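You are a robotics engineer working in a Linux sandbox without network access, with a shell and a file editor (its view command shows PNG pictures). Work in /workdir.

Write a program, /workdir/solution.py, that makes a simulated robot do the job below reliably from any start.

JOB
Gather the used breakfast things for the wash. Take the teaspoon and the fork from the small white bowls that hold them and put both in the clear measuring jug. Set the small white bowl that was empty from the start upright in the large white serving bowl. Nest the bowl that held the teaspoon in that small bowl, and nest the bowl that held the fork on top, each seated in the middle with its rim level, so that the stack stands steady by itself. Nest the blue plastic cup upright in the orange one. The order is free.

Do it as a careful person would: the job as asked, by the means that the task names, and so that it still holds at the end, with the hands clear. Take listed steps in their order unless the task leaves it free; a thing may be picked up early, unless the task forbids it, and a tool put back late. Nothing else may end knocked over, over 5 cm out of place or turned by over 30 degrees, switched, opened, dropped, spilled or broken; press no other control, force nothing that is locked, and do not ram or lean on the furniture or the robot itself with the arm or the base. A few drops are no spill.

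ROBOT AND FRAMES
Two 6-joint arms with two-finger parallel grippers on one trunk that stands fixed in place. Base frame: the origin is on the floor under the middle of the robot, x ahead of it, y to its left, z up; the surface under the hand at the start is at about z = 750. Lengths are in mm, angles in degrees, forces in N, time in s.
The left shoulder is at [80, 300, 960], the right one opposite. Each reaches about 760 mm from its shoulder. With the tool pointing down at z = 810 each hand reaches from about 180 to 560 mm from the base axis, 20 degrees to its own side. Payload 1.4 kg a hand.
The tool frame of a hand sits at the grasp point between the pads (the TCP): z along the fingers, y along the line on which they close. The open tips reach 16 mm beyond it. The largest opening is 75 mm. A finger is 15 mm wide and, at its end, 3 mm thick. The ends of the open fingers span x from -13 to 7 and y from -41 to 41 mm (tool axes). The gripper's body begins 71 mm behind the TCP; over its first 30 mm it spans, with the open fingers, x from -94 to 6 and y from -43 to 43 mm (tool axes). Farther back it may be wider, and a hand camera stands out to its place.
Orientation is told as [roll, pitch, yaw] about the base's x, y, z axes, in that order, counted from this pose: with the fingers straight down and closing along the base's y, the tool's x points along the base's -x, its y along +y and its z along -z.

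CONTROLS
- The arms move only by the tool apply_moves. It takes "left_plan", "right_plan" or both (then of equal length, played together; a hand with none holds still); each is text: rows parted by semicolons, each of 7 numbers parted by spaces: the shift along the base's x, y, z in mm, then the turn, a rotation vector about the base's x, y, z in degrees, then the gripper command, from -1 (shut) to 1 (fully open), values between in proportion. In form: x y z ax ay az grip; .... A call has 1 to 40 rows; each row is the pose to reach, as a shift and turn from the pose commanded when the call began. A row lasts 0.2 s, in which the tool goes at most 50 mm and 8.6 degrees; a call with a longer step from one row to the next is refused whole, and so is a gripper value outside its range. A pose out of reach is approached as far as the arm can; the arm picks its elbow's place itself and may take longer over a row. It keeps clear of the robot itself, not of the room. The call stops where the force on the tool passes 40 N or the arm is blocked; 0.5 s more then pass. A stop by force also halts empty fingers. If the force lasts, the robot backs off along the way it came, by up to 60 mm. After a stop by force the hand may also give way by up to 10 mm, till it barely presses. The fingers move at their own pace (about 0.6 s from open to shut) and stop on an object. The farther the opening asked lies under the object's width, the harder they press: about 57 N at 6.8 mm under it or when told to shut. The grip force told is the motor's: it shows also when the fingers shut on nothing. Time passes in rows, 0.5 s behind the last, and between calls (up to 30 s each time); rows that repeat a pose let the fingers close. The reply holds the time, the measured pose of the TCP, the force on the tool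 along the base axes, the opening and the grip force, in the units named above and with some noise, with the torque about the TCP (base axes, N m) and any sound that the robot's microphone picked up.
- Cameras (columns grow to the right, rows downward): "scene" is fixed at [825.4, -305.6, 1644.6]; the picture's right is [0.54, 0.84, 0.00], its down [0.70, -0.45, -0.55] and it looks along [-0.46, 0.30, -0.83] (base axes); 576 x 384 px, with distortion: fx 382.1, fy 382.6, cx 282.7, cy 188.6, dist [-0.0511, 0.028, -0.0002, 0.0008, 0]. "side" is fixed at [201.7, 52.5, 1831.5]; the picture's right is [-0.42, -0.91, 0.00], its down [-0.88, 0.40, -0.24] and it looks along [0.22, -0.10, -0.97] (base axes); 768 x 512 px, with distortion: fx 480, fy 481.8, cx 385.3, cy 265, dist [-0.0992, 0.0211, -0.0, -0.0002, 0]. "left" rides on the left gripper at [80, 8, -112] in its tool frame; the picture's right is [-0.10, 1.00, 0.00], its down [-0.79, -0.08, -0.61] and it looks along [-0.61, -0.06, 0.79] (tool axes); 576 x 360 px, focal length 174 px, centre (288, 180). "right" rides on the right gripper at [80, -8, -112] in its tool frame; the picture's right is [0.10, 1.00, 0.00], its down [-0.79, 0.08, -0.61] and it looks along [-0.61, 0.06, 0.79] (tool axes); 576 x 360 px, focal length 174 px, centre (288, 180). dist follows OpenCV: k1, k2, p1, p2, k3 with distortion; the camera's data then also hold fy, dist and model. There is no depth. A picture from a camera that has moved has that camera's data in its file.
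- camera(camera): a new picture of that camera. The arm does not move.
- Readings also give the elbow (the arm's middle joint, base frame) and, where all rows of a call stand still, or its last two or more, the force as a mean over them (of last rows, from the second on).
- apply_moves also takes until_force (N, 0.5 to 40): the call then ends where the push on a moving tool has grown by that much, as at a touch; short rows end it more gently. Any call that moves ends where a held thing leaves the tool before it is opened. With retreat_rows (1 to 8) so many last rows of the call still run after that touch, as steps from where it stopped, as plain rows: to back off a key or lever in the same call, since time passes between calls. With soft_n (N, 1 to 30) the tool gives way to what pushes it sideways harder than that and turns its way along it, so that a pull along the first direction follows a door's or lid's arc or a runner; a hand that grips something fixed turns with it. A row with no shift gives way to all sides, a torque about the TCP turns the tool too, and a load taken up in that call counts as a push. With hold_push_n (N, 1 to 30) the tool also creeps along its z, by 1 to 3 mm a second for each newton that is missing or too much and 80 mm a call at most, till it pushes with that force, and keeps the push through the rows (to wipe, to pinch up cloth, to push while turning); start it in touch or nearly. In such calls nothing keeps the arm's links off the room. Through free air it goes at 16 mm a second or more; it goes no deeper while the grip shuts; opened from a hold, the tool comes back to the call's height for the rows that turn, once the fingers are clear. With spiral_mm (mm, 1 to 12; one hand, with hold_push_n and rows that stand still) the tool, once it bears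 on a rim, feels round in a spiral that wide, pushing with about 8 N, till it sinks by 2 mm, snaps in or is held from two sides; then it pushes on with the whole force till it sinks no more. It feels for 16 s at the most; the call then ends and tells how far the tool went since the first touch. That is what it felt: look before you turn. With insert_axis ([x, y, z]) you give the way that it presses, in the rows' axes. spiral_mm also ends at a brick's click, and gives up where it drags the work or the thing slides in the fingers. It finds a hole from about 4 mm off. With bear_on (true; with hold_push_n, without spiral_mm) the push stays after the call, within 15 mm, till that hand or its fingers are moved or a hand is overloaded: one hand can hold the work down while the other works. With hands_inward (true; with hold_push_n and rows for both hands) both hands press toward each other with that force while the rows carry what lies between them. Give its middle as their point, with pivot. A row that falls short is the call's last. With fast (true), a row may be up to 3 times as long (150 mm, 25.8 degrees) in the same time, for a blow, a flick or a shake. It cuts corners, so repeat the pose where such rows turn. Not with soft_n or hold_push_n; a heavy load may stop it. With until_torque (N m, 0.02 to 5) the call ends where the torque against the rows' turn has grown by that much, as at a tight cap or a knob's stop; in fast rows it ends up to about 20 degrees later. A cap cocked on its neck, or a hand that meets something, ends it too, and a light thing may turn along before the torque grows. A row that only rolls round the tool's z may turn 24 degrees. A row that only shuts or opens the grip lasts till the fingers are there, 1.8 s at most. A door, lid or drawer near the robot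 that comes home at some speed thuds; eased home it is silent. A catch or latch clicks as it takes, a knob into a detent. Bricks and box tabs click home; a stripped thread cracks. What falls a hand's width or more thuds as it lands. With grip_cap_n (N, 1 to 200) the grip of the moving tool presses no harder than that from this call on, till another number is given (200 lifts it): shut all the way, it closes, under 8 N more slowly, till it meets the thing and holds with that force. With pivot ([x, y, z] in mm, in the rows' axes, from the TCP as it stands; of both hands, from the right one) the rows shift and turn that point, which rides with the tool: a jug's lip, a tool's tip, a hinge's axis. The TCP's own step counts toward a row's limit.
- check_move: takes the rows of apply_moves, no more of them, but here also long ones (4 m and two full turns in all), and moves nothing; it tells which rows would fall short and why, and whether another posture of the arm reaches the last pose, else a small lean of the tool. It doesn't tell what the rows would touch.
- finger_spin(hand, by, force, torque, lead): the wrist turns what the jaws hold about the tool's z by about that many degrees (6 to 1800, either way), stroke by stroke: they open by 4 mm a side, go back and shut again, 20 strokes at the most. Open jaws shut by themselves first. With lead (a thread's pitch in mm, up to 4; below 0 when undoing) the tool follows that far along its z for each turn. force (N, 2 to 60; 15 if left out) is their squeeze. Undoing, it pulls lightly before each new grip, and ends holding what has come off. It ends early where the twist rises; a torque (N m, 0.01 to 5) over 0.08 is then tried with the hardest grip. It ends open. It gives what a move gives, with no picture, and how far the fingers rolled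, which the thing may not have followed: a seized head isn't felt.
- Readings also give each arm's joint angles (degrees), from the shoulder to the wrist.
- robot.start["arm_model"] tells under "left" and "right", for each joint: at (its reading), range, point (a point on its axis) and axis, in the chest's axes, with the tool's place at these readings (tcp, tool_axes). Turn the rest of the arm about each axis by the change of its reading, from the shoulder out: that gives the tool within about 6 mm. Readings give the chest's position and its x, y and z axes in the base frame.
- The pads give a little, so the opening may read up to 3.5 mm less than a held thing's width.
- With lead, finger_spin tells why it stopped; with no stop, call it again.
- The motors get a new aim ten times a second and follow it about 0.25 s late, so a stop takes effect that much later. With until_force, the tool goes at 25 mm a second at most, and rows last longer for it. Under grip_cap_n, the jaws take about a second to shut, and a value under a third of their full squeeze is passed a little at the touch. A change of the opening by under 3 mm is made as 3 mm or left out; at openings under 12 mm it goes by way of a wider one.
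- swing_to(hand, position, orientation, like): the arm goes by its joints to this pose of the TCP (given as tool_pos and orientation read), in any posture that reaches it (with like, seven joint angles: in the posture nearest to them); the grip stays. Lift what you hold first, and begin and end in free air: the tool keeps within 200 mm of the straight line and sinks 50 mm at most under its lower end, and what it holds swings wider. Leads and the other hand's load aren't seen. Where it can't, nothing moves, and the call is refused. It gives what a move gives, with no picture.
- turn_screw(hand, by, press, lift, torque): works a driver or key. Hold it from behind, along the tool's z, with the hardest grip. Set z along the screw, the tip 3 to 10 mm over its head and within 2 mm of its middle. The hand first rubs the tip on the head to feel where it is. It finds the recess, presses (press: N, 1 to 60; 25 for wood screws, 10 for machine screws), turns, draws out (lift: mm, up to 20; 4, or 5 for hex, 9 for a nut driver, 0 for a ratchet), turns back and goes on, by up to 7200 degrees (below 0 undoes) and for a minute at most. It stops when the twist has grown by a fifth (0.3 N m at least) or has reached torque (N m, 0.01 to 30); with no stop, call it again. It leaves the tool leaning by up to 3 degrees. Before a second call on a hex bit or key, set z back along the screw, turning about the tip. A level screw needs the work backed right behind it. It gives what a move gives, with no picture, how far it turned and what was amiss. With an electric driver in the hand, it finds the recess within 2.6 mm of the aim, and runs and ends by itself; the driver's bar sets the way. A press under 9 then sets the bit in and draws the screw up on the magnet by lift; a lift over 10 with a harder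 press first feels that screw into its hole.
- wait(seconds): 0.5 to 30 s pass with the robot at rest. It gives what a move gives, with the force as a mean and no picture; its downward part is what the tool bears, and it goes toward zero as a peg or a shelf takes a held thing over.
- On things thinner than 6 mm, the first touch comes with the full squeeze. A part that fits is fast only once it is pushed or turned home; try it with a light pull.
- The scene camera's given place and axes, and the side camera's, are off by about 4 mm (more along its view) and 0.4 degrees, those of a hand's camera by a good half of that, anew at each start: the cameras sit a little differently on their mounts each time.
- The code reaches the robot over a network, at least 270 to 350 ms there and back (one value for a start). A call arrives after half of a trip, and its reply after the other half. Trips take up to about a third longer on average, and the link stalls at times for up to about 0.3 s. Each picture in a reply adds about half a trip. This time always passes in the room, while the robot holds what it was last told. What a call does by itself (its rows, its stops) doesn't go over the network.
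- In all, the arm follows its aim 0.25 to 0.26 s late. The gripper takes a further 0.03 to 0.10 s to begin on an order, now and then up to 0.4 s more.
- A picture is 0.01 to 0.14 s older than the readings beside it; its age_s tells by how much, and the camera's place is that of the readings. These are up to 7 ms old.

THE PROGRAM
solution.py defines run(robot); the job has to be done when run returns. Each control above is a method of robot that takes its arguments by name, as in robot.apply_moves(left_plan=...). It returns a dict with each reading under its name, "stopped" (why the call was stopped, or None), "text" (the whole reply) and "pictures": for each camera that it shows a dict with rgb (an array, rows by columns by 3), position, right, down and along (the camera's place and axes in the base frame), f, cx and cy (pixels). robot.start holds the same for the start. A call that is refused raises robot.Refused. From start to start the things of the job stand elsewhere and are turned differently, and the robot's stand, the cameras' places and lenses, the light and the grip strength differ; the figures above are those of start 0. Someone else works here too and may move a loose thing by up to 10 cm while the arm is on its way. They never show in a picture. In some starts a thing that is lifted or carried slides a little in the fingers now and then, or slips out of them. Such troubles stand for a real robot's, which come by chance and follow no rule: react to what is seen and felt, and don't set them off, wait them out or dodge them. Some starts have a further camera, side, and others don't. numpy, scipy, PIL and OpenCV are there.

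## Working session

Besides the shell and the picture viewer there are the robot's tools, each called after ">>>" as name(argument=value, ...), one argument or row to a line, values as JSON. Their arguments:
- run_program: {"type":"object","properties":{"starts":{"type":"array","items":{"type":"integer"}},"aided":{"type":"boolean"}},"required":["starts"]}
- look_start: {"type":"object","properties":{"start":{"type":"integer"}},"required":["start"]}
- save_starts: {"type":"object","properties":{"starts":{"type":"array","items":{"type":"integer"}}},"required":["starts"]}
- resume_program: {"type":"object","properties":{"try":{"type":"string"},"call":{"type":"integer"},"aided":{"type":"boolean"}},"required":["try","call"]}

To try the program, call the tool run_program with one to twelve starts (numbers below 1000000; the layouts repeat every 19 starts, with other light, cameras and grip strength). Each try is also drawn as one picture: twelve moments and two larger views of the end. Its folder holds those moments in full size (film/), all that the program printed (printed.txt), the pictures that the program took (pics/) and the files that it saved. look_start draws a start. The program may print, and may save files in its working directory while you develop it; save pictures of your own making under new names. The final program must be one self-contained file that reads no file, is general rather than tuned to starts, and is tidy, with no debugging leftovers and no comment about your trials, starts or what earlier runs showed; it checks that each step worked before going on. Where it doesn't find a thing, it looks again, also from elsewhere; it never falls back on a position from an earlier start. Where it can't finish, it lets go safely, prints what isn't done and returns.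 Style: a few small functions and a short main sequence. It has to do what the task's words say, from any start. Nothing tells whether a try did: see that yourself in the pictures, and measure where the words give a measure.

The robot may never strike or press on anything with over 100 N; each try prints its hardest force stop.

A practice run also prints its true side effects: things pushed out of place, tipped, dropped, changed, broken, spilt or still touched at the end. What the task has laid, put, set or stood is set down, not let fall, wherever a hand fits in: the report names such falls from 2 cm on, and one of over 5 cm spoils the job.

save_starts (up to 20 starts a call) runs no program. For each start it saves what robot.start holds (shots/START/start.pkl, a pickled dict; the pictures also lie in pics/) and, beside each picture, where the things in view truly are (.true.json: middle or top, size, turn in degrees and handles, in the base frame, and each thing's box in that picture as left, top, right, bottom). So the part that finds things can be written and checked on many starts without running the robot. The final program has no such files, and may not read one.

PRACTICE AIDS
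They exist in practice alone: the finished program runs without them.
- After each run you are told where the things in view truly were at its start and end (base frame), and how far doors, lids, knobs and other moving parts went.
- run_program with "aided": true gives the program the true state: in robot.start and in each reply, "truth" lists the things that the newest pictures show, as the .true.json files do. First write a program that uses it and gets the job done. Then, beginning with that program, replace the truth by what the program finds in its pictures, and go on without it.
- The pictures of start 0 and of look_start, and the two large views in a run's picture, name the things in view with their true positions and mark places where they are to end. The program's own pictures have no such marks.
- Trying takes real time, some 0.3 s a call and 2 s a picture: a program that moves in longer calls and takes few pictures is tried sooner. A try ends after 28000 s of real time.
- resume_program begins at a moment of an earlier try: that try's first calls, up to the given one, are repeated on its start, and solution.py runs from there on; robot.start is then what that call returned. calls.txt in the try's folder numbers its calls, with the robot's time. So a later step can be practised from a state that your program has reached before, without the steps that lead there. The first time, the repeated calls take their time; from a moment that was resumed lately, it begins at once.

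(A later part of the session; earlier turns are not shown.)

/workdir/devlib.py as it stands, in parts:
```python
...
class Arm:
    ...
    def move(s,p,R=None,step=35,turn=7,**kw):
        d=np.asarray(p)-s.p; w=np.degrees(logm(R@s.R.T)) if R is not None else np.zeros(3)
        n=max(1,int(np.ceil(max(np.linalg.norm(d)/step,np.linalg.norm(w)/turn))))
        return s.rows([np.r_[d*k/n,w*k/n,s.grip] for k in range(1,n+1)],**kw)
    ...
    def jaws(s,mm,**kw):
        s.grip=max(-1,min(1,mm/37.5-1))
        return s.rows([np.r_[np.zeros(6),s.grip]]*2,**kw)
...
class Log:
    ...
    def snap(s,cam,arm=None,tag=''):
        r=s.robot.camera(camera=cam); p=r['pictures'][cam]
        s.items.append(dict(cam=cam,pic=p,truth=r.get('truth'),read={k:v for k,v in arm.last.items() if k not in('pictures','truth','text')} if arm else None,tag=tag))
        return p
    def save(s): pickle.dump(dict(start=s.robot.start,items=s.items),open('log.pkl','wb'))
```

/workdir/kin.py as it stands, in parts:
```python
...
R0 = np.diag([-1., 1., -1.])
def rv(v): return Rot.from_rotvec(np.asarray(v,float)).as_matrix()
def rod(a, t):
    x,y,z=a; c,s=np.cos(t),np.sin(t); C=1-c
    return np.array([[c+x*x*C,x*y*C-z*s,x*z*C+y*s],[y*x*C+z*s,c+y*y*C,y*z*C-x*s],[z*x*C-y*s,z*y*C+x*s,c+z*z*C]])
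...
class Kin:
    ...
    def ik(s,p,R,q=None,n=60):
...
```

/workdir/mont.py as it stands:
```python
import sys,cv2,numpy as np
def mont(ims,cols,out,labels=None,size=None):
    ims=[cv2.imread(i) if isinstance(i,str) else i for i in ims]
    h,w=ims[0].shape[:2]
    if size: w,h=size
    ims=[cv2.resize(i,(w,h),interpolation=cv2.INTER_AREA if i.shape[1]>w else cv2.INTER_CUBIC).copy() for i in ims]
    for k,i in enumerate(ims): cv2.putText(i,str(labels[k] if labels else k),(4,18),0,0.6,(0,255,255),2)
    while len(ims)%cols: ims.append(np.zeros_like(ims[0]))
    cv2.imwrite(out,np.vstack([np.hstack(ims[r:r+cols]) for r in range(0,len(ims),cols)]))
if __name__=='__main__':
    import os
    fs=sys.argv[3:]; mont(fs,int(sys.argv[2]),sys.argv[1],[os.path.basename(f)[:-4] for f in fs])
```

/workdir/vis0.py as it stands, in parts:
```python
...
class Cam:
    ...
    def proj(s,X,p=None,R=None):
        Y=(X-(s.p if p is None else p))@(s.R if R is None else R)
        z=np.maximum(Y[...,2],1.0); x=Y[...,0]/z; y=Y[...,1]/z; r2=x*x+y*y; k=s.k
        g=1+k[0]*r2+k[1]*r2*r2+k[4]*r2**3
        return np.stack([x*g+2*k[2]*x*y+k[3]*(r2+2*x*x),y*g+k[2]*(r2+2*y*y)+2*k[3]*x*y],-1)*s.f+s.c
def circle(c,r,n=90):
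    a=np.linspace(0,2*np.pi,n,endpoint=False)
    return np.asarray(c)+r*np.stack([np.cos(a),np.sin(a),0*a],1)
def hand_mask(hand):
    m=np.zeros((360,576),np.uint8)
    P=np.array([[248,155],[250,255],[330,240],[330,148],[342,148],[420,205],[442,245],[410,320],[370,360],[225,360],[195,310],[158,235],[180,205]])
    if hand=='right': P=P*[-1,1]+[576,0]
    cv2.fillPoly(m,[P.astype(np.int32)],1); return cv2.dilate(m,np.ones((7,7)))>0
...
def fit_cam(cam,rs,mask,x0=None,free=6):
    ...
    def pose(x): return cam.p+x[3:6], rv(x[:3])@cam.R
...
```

>>> run_program(
  starts=[1],
)

```text
start 1: the program ran to its end; ended at 28 s after 26 calls; force stops 0; side effects: none; picture: runs/006_start1/film.png
truly, at the start (base frame, mm): teaspoon middle [480.0, 29.0, 814.0], turned -90.0 degrees; measuring jug middle [681.0, -96.0, 822.0], turned -8.0 degrees; fork middle [500.0, -180.0, 828.0], turned -90.0 degrees; cereal bowl middle [480.0, 240.0, 784.0], turned -90.0 degrees; serving bowl middle [700.0, 250.0, 800.0], turned -90.0 degrees; cereal bowl middle [480.0, 30.0, 784.0], turned -90.0 degrees; cereal bowl top [480.0, 240.0, 758.0], turned -90.0 degrees; cereal bowl middle [500.0, -180.0, 784.0], turned -90.0 degrees; bowl top [480.0, 30.0, 758.0], turned -90.0 degrees; plastic cup middle [737.0, -335.0, 800.0], turned 75.0 degrees; plastic beaker top [709.0, -233.0, 754.0], turned 94.0 degrees; plastic cup middle [709.0, -233.0, 800.0], turned 94.0 degrees; tumbler middle [710.0, -475.0, 796.0], turned -90.0 degrees; tumbler middle [722.0, -568.0, 796.0], turned -90.0 degrees
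truly, at the end (base frame, mm): teaspoon middle [480.0, 29.0, 814.0], turned -90.0 degrees; measuring jug middle [681.0, -96.0, 822.0], turned -8.0 degrees; fork middle [500.0, -180.0, 828.0], turned -90.0 degrees; cereal bowl middle [480.0, 240.0, 784.0], turned -90.0 degrees; serving bowl middle [700.0, 250.0, 800.0], turned -90.0 degrees; cereal bowl middle [480.0, 30.0, 784.0], turned -90.0 degrees; cereal bowl top [480.0, 240.0, 758.0], turned -90.0 degrees; cereal bowl middle [500.0, -180.0, 784.0], turned -90.0 degrees; bowl top [480.0, 30.0, 758.0], turned -90.0 degrees; plastic cup middle [737.0, -335.0, 800.0], turned 75.0 degrees; plastic beaker top [709.0, -233.0, 754.0], turned 94.0 degrees; plastic cup middle [709.0, -233.0, 800.0], turned 94.0 degrees; microfibre cloth middle [815.0, 64.0, 768.0], its own corners [[706.0, 96.0, 755.0], [815.0, 60.0, 753.0], [863.0, 23.0, 753.0], [817.0, 60.0, 791.0]], 31% lying open; hanging loop middle [854.0, -4.0, 753.0]
```

```bash
cd /workdir; ls runs/006_start1/pics/*.png | tail -12 | xargs -n1 basename | tr '\n' ' '; python3 mont.py viz/a.png 3 $(ls runs/006_start1/pics/*.png | tail -12 | sed -n '2p;3p;6p;7p;8p;10p;11p;12p;5p')
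```

```text
004_left.png 007_left.png 009_left.png 012_left.png 014_right.png 016_right.png 019_right.png 021_right.png 023_right.png 026_right.png 028_right.png 030_right.png 
```

View /workdir/viz/a.png

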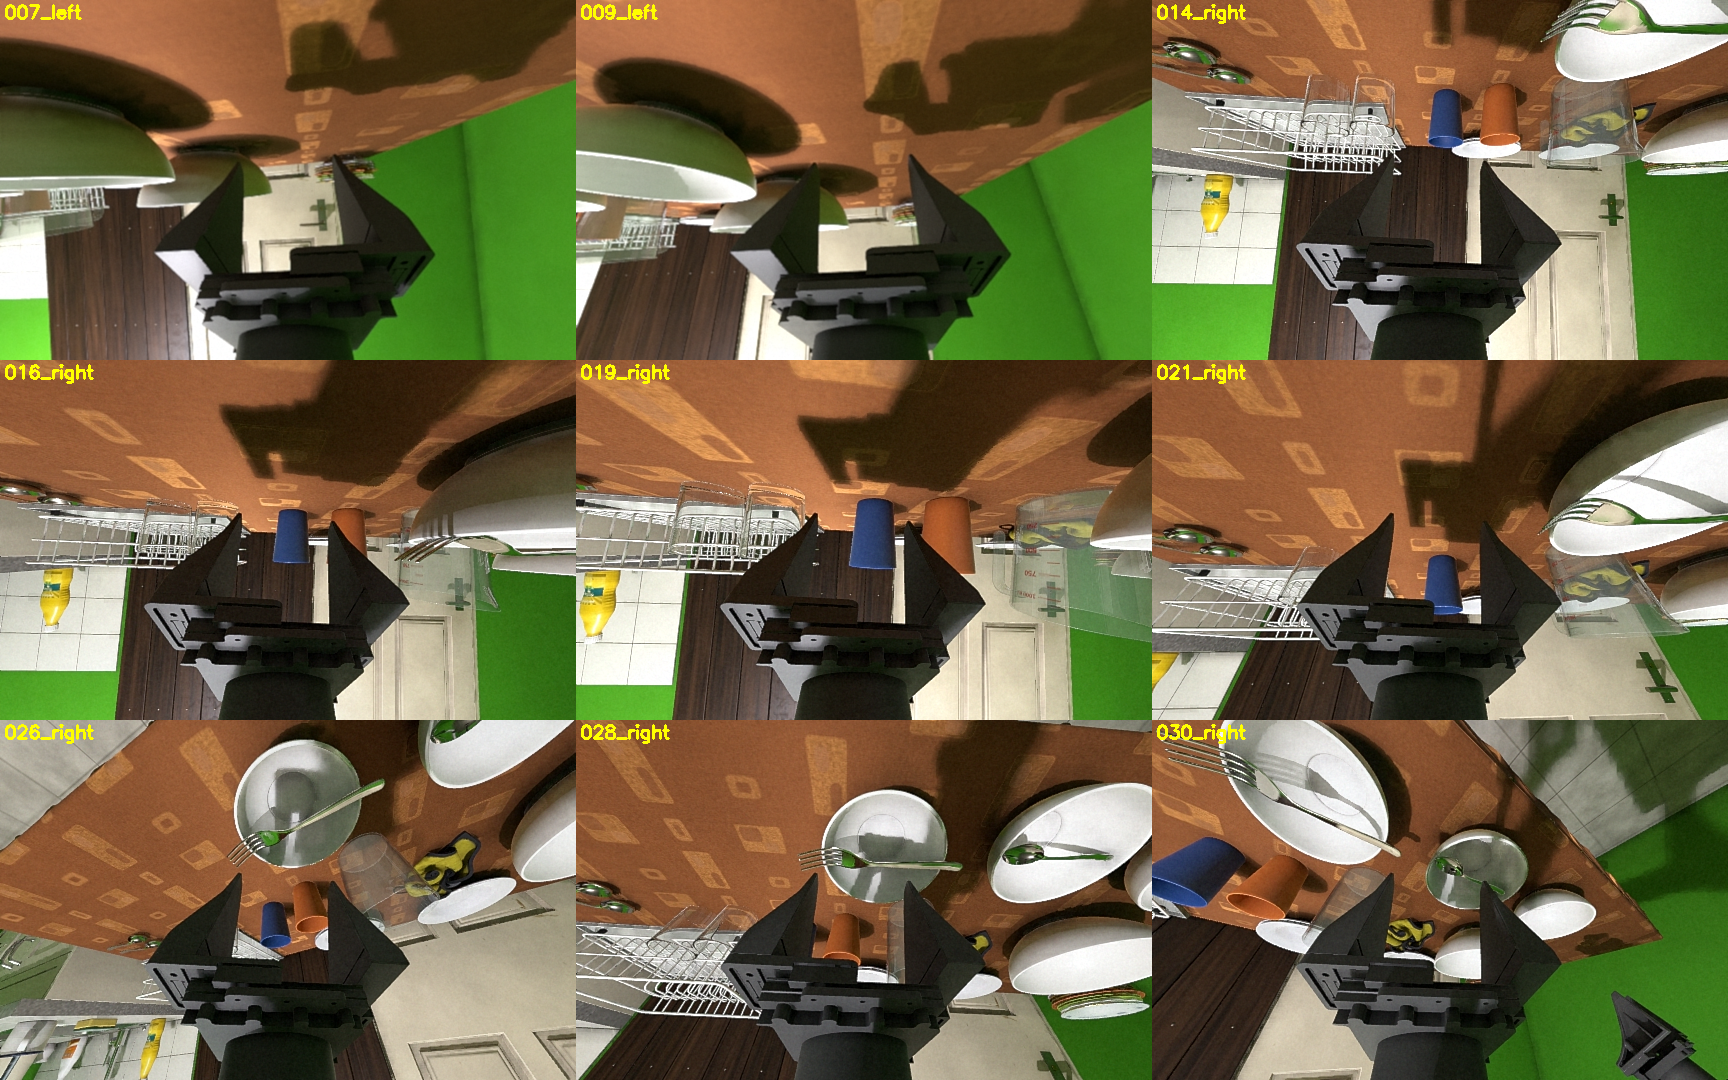

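```bash
cd /workdir; cat > an4.py <<'EOF'
from vis0 import *
np.set_printoptions(precision=1,suppress=True,linewidth=200)
d=pickle.load(open('runs/006_start1/log.pkl','rb'))
B=[('b',[480,30,817],75),('b',[480,240,817],75),('b',[500,-180,817],75),('s',[700,250,849],125),('c',[737,-335,849.5],36.5),('c',[709,-233,849.5],36.5)]
its=d['items']
def prof(cam,x,c,R,H,sg,S=6):
    p,Rm=cam.p+x[3:],rv(x[:3])@cam.R
    r,z=np.meshgrid(np.arange(0,R,1/S),np.arange(750+H,745,-1/S)); v=p[:2]-c; D=np.linalg.norm(v); a=np.arctan2(v[1],v[0])+sg*np.arccos(r/D)
    X=np.stack([c[0]+r*np.cos(a),c[1]+r*np.sin(a),z],-1); u=cam.proj(X,p,Rm).astype(np.float32)
    im=cv2.remap(cam.rgb[:,:,::-1].copy(),u[...,0],u[...,1],cv2.INTER_CUBIC)
    im=np.clip((im/255.)**0.6*255,0,255).astype(np.uint8)
    for rr in range(0,R,10):
        for zz in range(0,H+1,10): cv2.circle(im,(rr*S,(H-zz)*S),1,(0,0,255),-1)
        cv2.putText(im,str(rr),(rr*S,12),0,0.4,(0,255,255))
    for zz in range(0,H+1,10): cv2.putText(im,str(zz),(0,(H-zz)*S),0,0.4,(0,255,255))
    return im
xl=fit_cam(Cam(its[0]['pic']),B,hand_mask('left')); print(xl[:3]); xl=xl[0]
xl2=fit_cam(Cam(its[3]['pic']),B,hand_mask('left')); print(xl2[:3])
xr=fit_cam(Cam(its[4]['pic']),B,hand_mask('right')); print(xr[:3]); xr=xr[0]
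a=prof(Cam(its[1]['pic']),xl,np.array([480,240]),90,80,1); b=prof(Cam(its[1]['pic']),xl,np.array([480,240]),90,80,-1)
c=prof(Cam(its[6]['pic']),xr,np.array([737,-335]),50,110,1); e=prof(Cam(its[6]['pic']),xr,np.array([737,-335]),50,110,-1)
j=prof(Cam(its[6]['pic']),xr,np.array([666,-94]),80,160,1,4); j2=prof(Cam(its[7]['pic']),xr,np.array([666,-94]),80,160,-1,4)
H=700; pad=lambda i: np.vstack([i,np.zeros((H-i.shape[0],i.shape[1],3),np.uint8)])
cv2.imwrite('viz/a.png',np.hstack([pad(i) for i in (a,c,e,j,j2)]))
EOF
python3 an4.py
```

```text
(array([ 0. ,  0. , -0. ,  4.8,  1.7, -1.5]), 302, np.float64(0.3459384798408034))
(array([-0. ,  0. , -0. ,  4.4,  3.2, -4.8]), 357, np.float64(0.2942754639818034))
(array([ 0. ,  0.1, -0. ,  0. ,  3.6, -3.6]), 252, np.float64(0.31551470327831416))
```

View /workdir/viz/a.png

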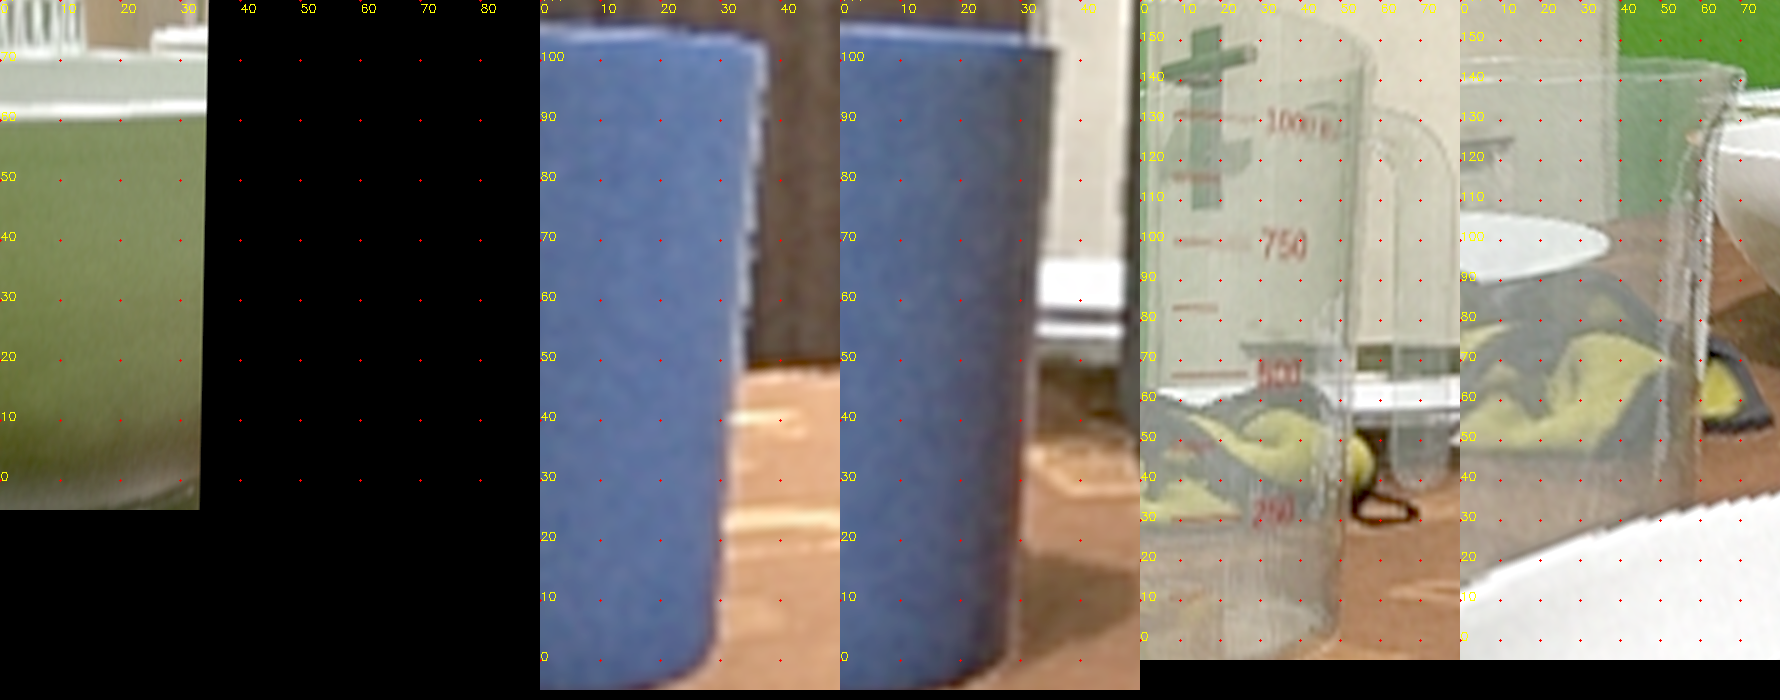

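```bash
cd /workdir; cat >> an4.py <<'EOF'
c=prof(Cam(its[2]['pic']),xl,np.array([480,240]),90,80,-1)
s=prof(Cam(its[2]['pic']),xl,np.array([700,250]),140,110,1,4)
H=510
cv2.imwrite('viz/a.png',np.hstack([pad(i) for i in (b,c,s)]))
EOF
python3 an4.py
```

```text
(array([ 0. ,  0. , -0. ,  4.8,  1.7, -1.5]), 302, np.float64(0.3459384798408034))
(array([-0. ,  0. , -0. ,  4.4,  3.2, -4.8]), 357, np.float64(0.2942754639818034))
(array([ 0. ,  0.1, -0. ,  0. ,  3.6, -3.6]), 252, np.float64(0.31551470327831416))
```

View /workdir/viz/a.png

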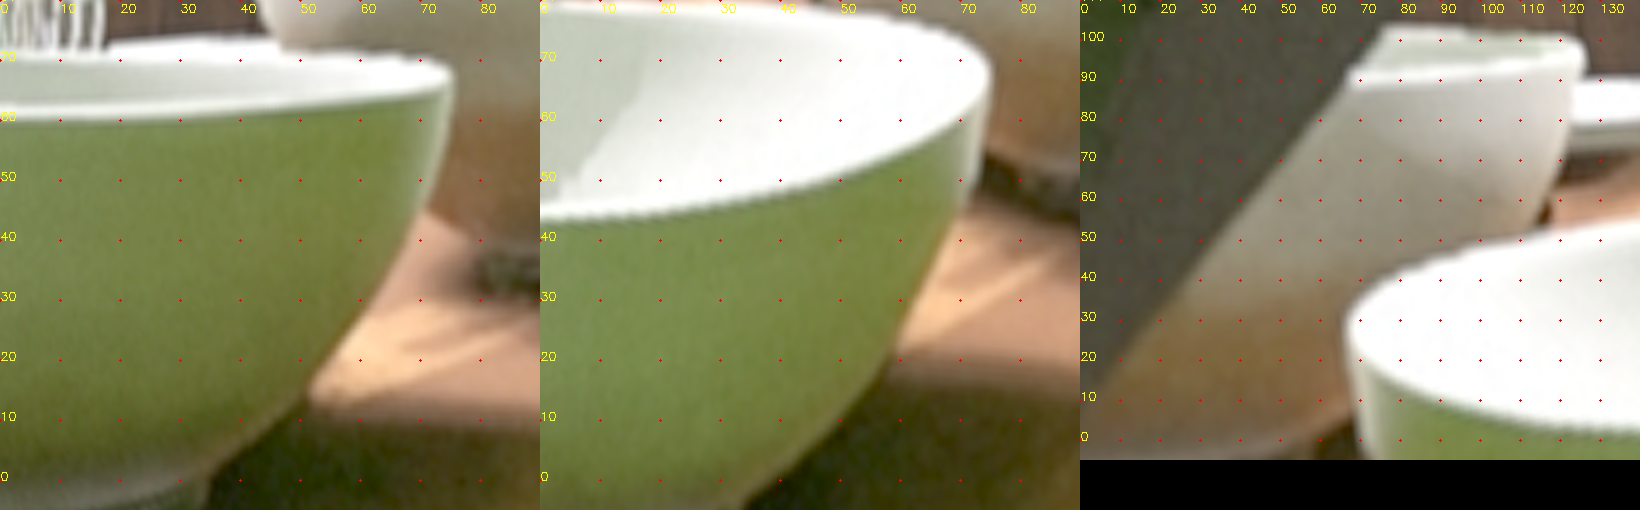

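```bash
cd /workdir
cat > solution.py <<'EOF'
import sys; sys.path.insert(0,'/workdir')
from devlib import *
def run(robot):
    L=Arm(robot,'left'); Rr=Arm(robot,'right'); log=Log(robot)
    for A in (L,Rr):
        A.move(A.p+[0,0,110],A.pose(A.p,25,0))
    def R(az,t,r=0): return rod([0,0,1],np.radians(az))@rod([0,1,0],-np.radians(t))@rod([0,0,1],np.radians(r))@R0
    Rr.jaws(75)
    L.move(np.array([400,110,960]),R(0,0,0)); 
    Rr.move(np.array([420,-110,1050]),R(40,15,50))
    for w in (75,0):
        L.jaws(w)
        log.snap('right',Rr,tag=(L.p,L.R))
    L.move(np.array([400,110,960]),R(0,0,-90)); 
    for w in (75,0):
        L.jaws(w)
        log.snap('right',Rr,tag=(L.p,L.R))
    log.snap('left',L)
    L.move(np.array([400,110,960]),R(0,0,60)); 
    log.snap('right',Rr,tag=(L.p,L.R))
    log.save()
EOF
```

```text
(no output)
```

>>> run_program(
  starts=[1],
  aided=true,
)

```text
start 1: the program ran to its end; ended at 27 s after 17 calls; force stops 0; side effects: none; picture: runs/007_start1/film.png
truly, at the start (base frame, mm): teaspoon middle [480.0, 29.0, 814.0], turned -90.0 degrees; measuring jug middle [681.0, -96.0, 822.0], turned -8.0 degrees; fork middle [500.0, -180.0, 828.0], turned -90.0 degrees; cereal bowl middle [480.0, 240.0, 784.0], turned -90.0 degrees; serving bowl middle [700.0, 250.0, 800.0], turned -90.0 degrees; cereal bowl middle [480.0, 30.0, 784.0], turned -90.0 degrees; cereal bowl top [480.0, 240.0, 758.0], turned -90.0 degrees; cereal bowl middle [500.0, -180.0, 784.0], turned -90.0 degrees; bowl top [480.0, 30.0, 758.0], turned -90.0 degrees; plastic cup middle [737.0, -335.0, 800.0], turned 75.0 degrees; plastic beaker top [709.0, -233.0, 754.0], turned 94.0 degrees; plastic cup middle [709.0, -233.0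, 800.0], turned 94.0 degrees; tumbler middle [710.0, -475.0, 796.0], turned -90.0 degrees; tumbler middle [722.0, -568.0, 796.0], turned -90.0 degrees
truly, at the end (base frame, mm): teaspoon middle [480.0, 29.0, 814.0], turned -90.0 degrees; measuring jug middle [681.0, -96.0, 822.0], turned -8.0 degrees; fork middle [500.0, -180.0, 828.0], turned -90.0 degrees; cereal bowl middle [480.0, 240.0, 784.0], turned -90.0 degrees; serving bowl middle [700.0, 250.0, 800.0], turned -90.0 degrees; cereal bowl middle [480.0, 30.0, 784.0], turned -90.0 degrees; cereal bowl top [480.0, 240.0, 758.0], turned -90.0 degrees; cereal bowl middle [500.0, -180.0, 784.0], turned -90.0 degrees; bowl top [480.0, 30.0, 758.0], turned -90.0 degrees; plastic cup middle [737.0, -335.0, 800.0], turned 75.0 degrees; plastic beaker top [709.0, -233.0, 754.0], turned 94.0 degrees; plastic cup middle [709.0, -233.0, 800.0], turned 94.0 degrees
```

```bash
cd /workdir; d=$(ls -d runs/* | tail -1); python3 mont.py viz/a.png 3 $(ls $d/pics/*.png | tail -6)
```

```text
(no output)
```

View /workdir/viz/a.png

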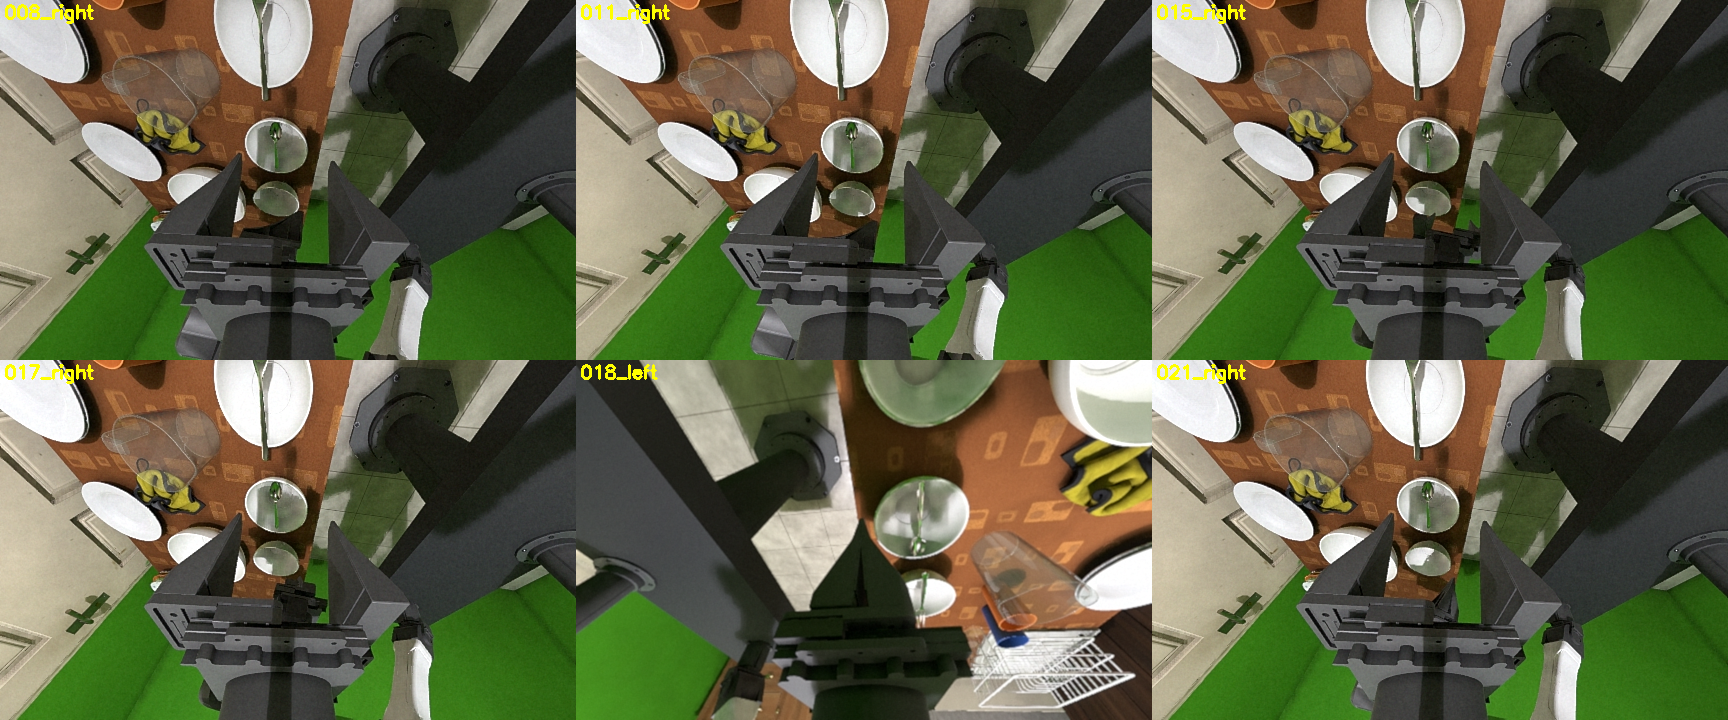

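```bash
cd /workdir; cat > solution.py <<'EOF'
import sys; sys.path.insert(0,'/workdir')
from devlib import *
def run(robot):
    L=Arm(robot,'left'); Rr=Arm(robot,'right'); log=Log(robot)
    for A in (L,Rr):
        A.move(A.p+[0,0,110],A.pose(A.p,25,0))
    def R(az,t,r=0): return rod([0,0,1],np.radians(az))@rod([0,1,0],-np.radians(t))@rod([0,0,1],np.radians(r))@R0
    Rr.move(np.array([420,-130,1030]),R(25,50,0))
    for r in (40,-50):
      L.move(np.array([440,40,930]),R(0,0,r)); 
      for w in (75,0):
        L.jaws(w)
        log.snap('right',Rr,tag=(L.p,L.R))
    log.save()
EOF
```

```text
(no output)
```

>>> run_program(
  starts=[1],
  aided=true,
)

```text
start 1: the program ran to its end; ended at 17 s after 13 calls; force stops 0; side effects: none; picture: runs/008_start1/film.png
truly, at the start (base frame, mm): teaspoon middle [480.0, 29.0, 814.0], turned -90.0 degrees; measuring jug middle [681.0, -96.0, 822.0], turned -8.0 degrees; fork middle [500.0, -180.0, 828.0], turned -90.0 degrees; cereal bowl middle [480.0, 240.0, 784.0], turned -90.0 degrees; serving bowl middle [700.0, 250.0, 800.0], turned -90.0 degrees; cereal bowl middle [480.0, 30.0, 784.0], turned -90.0 degrees; cereal bowl top [480.0, 240.0, 758.0], turned -90.0 degrees; cereal bowl middle [500.0, -180.0, 784.0], turned -90.0 degrees; bowl top [480.0, 30.0, 758.0], turned -90.0 degrees; plastic cup middle [737.0, -335.0, 800.0], turned 75.0 degrees; plastic beaker top [709.0, -233.0, 754.0], turned 94.0 degrees; plastic cup middle [709.0, -233.0, 800.0], turned 94.0 degrees; tumbler middle [710.0, -475.0, 796.0], turned -90.0 degrees; tumbler middle [722.0, -568.0, 796.0], turned -90.0 degrees
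truly, at the end (base frame, mm): teaspoon middle [480.0, 29.0, 814.0], turned -90.0 degrees; measuring jug middle [681.0, -96.0, 822.0], turned -8.0 degrees; fork middle [500.0, -180.0, 828.0], turned -90.0 degrees; cereal bowl middle [480.0, 240.0, 784.0], turned -90.0 degrees; serving bowl middle [700.0, 250.0, 800.0], turned -90.0 degrees; cereal bowl middle [480.0, 30.0, 784.0], turned -90.0 degrees; cereal bowl top [480.0, 240.0, 758.0], turned -90.0 degrees; cereal bowl middle [500.0, -180.0, 784.0], turned -90.0 degrees; bowl top [480.0, 30.0, 758.0], turned -90.0 degrees; plastic cup middle [737.0, -335.0, 800.0], turned 75.0 degrees; plastic beaker top [709.0, -233.0, 754.0], turned 94.0 degrees; plastic cup middle [709.0, -233.0, 800.0], turned 94.0 degrees; microfibre cloth middle [815.0, 64.0, 768.0], its own corners [[706.0, 96.0, 755.0], [815.0, 60.0, 753.0], [863.0, 23.0, 753.0], [817.0, 60.0, 791.0]], 31% lying open
```

```bash
cd /workdir; cat > an5.py <<'EOF'
from vis0 import *
import glob
d=pickle.load(open(sorted(glob.glob('runs/*'))[-1]+'/log.pkl','rb')); ims=[]
for k,it in enumerate(d['items']):
    cam=Cam(it['pic']); p,R=it['tag']; S=2.4
    a,z=np.meshgrid(np.arange(-110,90,1/S),np.arange(-170,40,1/S))
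    ax=R[:,0] if abs((p-cam.p)@R[:,1])>abs((p-cam.p)@R[:,0]) else R[:,1]
    u=cam.proj(p+a[...,None]*ax+z[...,None]*R[:,2]).astype(np.float32)
    im=cv2.remap(cam.rgb[:,:,::-1].copy(),u[...,0],u[...,1],cv2.INTER_CUBIC); im=np.clip((im/255.)**0.6*255,0,255).astype(np.uint8)
    for aa in range(-100,90,20):
        for zz in range(-160,40,20): cv2.circle(im,(int((aa+110)*S),int((zz+170)*S)),3 if aa==zz==0 else 1,(0,0,255),-1)
    ims.append(im)
cv2.imwrite('viz/a.png',np.hstack(ims))
EOF
python3 an5.py
```

```text
(no output)
```

View /workdir/viz/a.png

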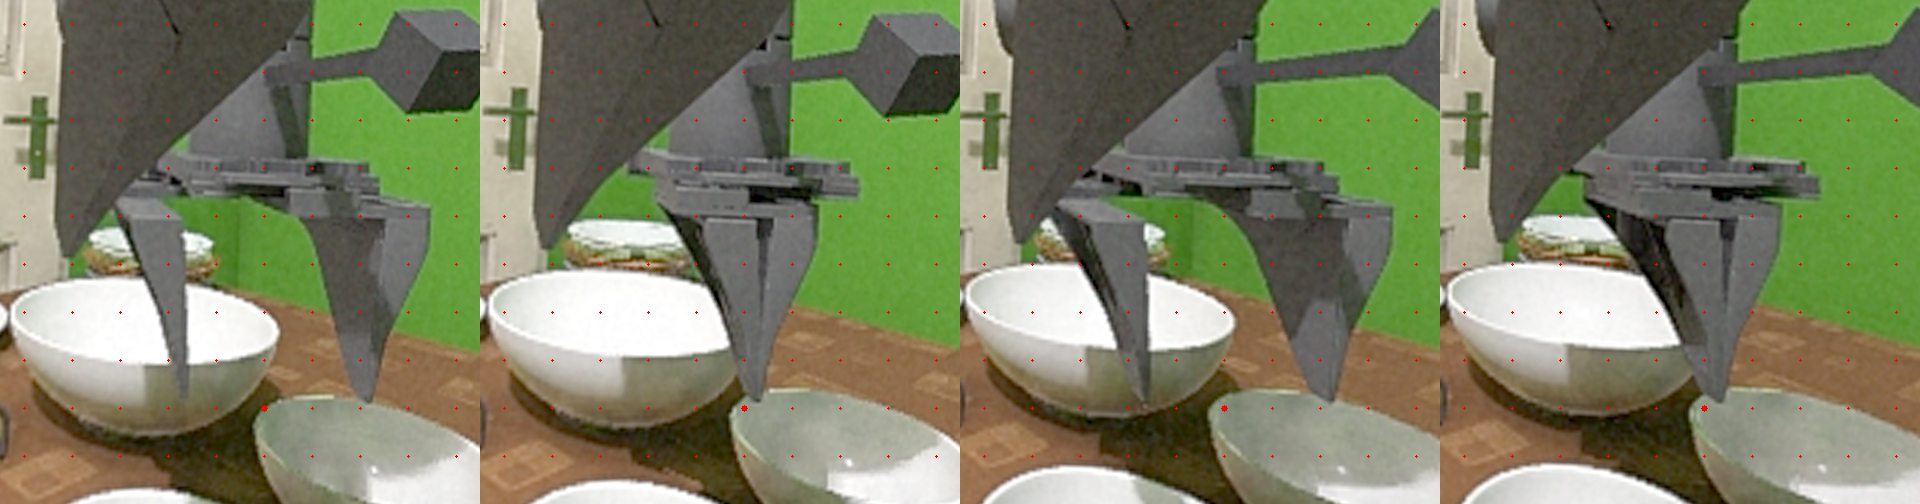

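```bash
cd /workdir; cat > lay.py <<'EOF'
import json,glob,pickle,numpy as np
def layout(s):
    T={}
    for f in glob.glob(f'/workdir/shots/{s}/pics/*.true.json'):
        for t in json.load(open(f))['things']:
            if 'centre' in t: T[(t['name'],tuple(t['centre']))]=t
    T=list(T.values()); o={}
    b=sorted([t['centre'][:2] for t in T if t['name']=='cereal bowl'],key=lambda c:c[1])
    o['fork bowl'],o['spoon bowl'],o['empty bowl']=map(np.array,b)
    g=lambda n:[t for t in T if t['name']==n]
    o['serving']=np.array(g('serving bowl')[0]['centre'][:2]); j=g('measuring jug')[0]; y=np.radians(j['yaw'])
    o['jug']=np.array(j['centre'][:2])-15*np.array([np.cos(y),np.sin(y)]); o['jug yaw']=j['yaw']
    o['cups']=[np.array(t['centre'][:2]) for t in g('plastic cup')]
    return o
EOF
cat > an6.py <<'EOF'
from kin import *; from lay import *
st=pickle.load(open('shots/0/start.pkl','rb')); K={h:Kin(st,h) for h in('left','right')}
def margin(k,p,R):
    q,e=k.ik(p,R,n=40)
    if e>1: return -99
    m=np.degrees(np.minimum(q-k.rng[:,0],k.rng[:,1]-q)); m[2]-=24
    return m.min()
def frame(s,ref,a,b):
    # s utensil direction (to head), ref: direction of tool z component across s when b=0
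    n=rod(s,np.radians(b))@ref; a=np.radians(a)
    z=np.cos(a)*s+np.sin(a)*n; x=np.sin(a)*s-np.cos(a)*n
    return np.array([x,np.cross(z,x),z]).T
for s in range(19):
    L=layout(s)
    for name,g,z,ln in(('spoon',52,815,122),('fork',62,824,160)):
      o=f'{s:2d} {name:5s}'
      for h in K:
        k=K[h]; p=np.r_[L[name+' bowl']+[0,g],z]; o+=' |'+h[0]
        for a in(60,75,90):
            best=None
            for b in(0,15,-15,30,-30,45,-45):
                R=frame(np.array([0,-1.,0]),np.array([0,0,-1.]),a,b)
                m=min(margin(k,p,R),margin(k,p+[0,0,45],R))
                if m>3: best=b;break
            # release
            v=L['jug']-k.pt[0,:2]; v=np.r_[v/np.linalg.norm(v),0]; bl=None
            for lean in(0,10,20,30):
                l=np.radians(lean); sd=np.array([0,0,-np.cos(l)])-v*np.sin(l); ref=np.cross(sd,np.cross(v,sd)); ref/=np.linalg.norm(ref)
                R=frame(sd,ref,a,0); tip=np.r_[L['jug']-v*min(35,ln*np.sin(l)*.6),760]
                if min(margin(k,tip-ln*sd,R),margin(k,tip-ln*sd+[0,0,145],R))>3: bl=lean;break
            o+=f' a{a}:b{best!s:4s}l{bl!s:4s}'
      print(o.replace('None','--  '))
EOF
time python3 an6.py
```

```text
Traceback (most recent call last):
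  File "/workdir/an6.py", line 29, in <module>
    R=frame(sd,ref,a,0); tip=np.r_[L['jug']-v*min(35,ln*np.sin(l)*.6),760]
                                   ~~~~~~~~^~~~~~~~~~~~~~~~~~~~~~~~~~
ValueError: operands could not be broadcast together with shapes (2,) (3,) 

real	0m0.282s
user	0m0.421s
sys	0m0.040s
```

```bash
cd /workdir; sed -i "s/L\['jug'\]-v\*min/L['jug']-v[:2]*min/" an6.py; time python3 an6.py
```

```text
 0 spoon |l a60:b0   l0    a75:b-15 l0    a90:b-30 l0    |r a60:b--  l0    a75:b30  l0    a90:b0   l0   
 0 fork  |l a60:b--  l0    a75:b--  l0    a90:b--  l0    |r a60:b0   l0    a75:b0   l0    a90:b0   l0   
 1 spoon |l a60:b0   l--   a75:b0   l--   a90:b0   l0    |r a60:b--  l0    a75:b--  l0    a90:b30  l0   
 1 fork  |l a60:b--  l--   a75:b--  l--   a90:b--  l0    |r a60:b30  l0    a75:b15  l0    a90:b0   l0   
 2 spoon |l a60:b0   l0    a75:b0   l0    a90:b-15 l0    |r a60:b--  l0    a75:b45  l0    a90:b15  l0   
 2 fork  |l a60:b--  l0    a75:b--  l0    a90:b--  l0    |r a60:b15  l0    a75:b0   l0    a90:b0   l0   
 3 spoon |l a60:b0   l0    a75:b0   l0    a90:b-15 l0    |r a60:b--  l0    a75:b45  l0    a90:b15  l0   
 3 fork  |l a60:b--  l0    a75:b--  l0    a90:b--  l0    |r a60:b15  l0    a75:b0   l0    a90:b0   l0   
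 4 spoon |l a60:b0   l0    a75:b0   l0    a90:b-15 l0    |r a60:b--  l0    a75:b45  l0    a90:b15  l0   
 4 fork  |l a60:b--  l0    a75:b--  l0    a90:b--  l0    |r a60:b15  l0    a75:b0   l0    a90:b0   l0   
 5 spoon |l a60:b0   l0    a75:b0   l0    a90:b0   l0    |r a60:b--  l0    a75:b--  l0    a90:b45  l0   
 5 fork  |l a60:b--  l--   a75:b--  l0    a90:b--  l0    |r a60:b30  l0    a75:b15  l0    a90:b0   l0   
 6 spoon |l a60:b--  l0    a75:b--  l0    a90:b--  l0    |r a60:b30  l0    a75:b15  l0    a90:b0   l0   
 6 fork  |l a60:b--  l--   a75:b--  l0    a90:b--  l0    |r a60:b0   l0    a75:b0   l0    a90:b0   l0   
 7 spoon |l a60:b0   l0    a75:b0   l0    a90:b0   l0    |r a60:b--  l0    a75:b--  l0    a90:b30  l0   
 7 fork  |l a60:b--  l0    a75:b--  l0    a90:b--  l0    |r a60:b15  l0    a75:b0   l0    a90:b0   l0   
 8 spoon |l a60:b--  l0    a75:b--  l0    a90:b--  l0    |r a60:b30  l0    a75:b0   l0    a90:b0   l10  
 8 fork  |l a60:b--  l--   a75:b--  l0    a90:b--  l0    |r a60:b0   l0    a75:b0   l0    a90:b0   l10  
 9 spoon |l a60:b0   l0    a75:b0   l0    a90:b0   l0    |r a60:b--  l0    a75:b--  l0    a90:b45  l0   
 9 fork  |l a60:b--  l0    a75:b--  l0    a90:b--  l0    |r a60:b30  l0    a75:b15  l0    a90:b0   l0   
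10 spoon |l a60:b--  l0    a75:b--  l0    a90:b--  l0    |r a60:b30  l0    a75:b15  l0    a90:b0   l0   
10 fork  |l a60:b--  l--   a75:b--  l0    a90:b--  l0    |r a60:b0   l0    a75:b0   l0    a90:b0   l0   
11 spoon |l a60:b0   l--   a75:b-15 l0    a90:b--  l0    |r a60:b--  l0    a75:b30  l0    a90:b15  l0   
11 fork  |l a60:b--  l--   a75:b--  l0    a90:b--  l0    |r a60:b0   l0    a75:b0   l0    a90:b0   l0   
12 spoon |l a60:b0   l--   a75:b-15 l--   a90:b--  l0    |r a60:b--  l0    a75:b30  l0    a90:b15  l0   
12 fork  |l a60:b--  l--   a75:b--  l--   a90:b--  l0    |r a60:b0   l0    a75:b0   l0    a90:b0   l0   
13 spoon |l a60:b--  l0    a75:b--  l0    a90:b--  l0    |r a60:b30  l0    a75:b0   l0    a90:b0   l10  
13 fork  |l a60:b--  l0    a75:b--  l0    a90:b--  l0    |r a60:b0   l0    a75:b0   l0    a90:b0   l0   
14 spoon |l a60:b0   l0    a75:b-15 l0    a90:b--  l0    |r a60:b--  l0    a75:b30  l0    a90:b15  l0   
14 fork  |l a60:b--  l--   a75:b--  l0    a90:b--  l0    |r a60:b0   l0    a75:b0   l0    a90:b0   l0   
15 spoon |l a60:b0   l0    a75:b0   l0    a90:b0   l0    |r a60:b--  l0    a75:b--  l0    a90:b45  l0   
15 fork  |l a60:b--  l0    a75:b--  l0    a90:b--  l0    |r a60:b30  l0    a75:b15  l0    a90:b0   l0   
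16 spoon |l a60:b0   l0    a75:b0   l0    a90:b0   l0    |r a60:b--  l0    a75:b--  l0    a90:b45  l0   
16 fork  |l a60:b--  l0    a75:b--  l0    a90:b--  l0    |r a60:b30  l0    a75:b15  l0    a90:b0   l0   
17 spoon |l a60:b0   l--   a75:b-15 l0    a90:b--  l0    |r a60:b--  l0    a75:b30  l0    a90:b15  l0   
17 fork  |l a60:b--  l--   a75:b--  l0    a90:b--  l0    |r a60:b0   l0    a75:b0   l0    a90:b0   l0   
18 spoon |l a60:b0   l0    a75:b0   l0    a90:b0   l0    |r a60:b--  l0    a75:b--  l0    a90:b45  l0   
18 fork  |l a60:b--  l0    a75:b--  l0    a90:b--  l0    |r a60:b30  l0    a75:b15  l0    a90:b0   l0   
real	0m11.391s
user	0m11.498s
sys	0m0.031s
```

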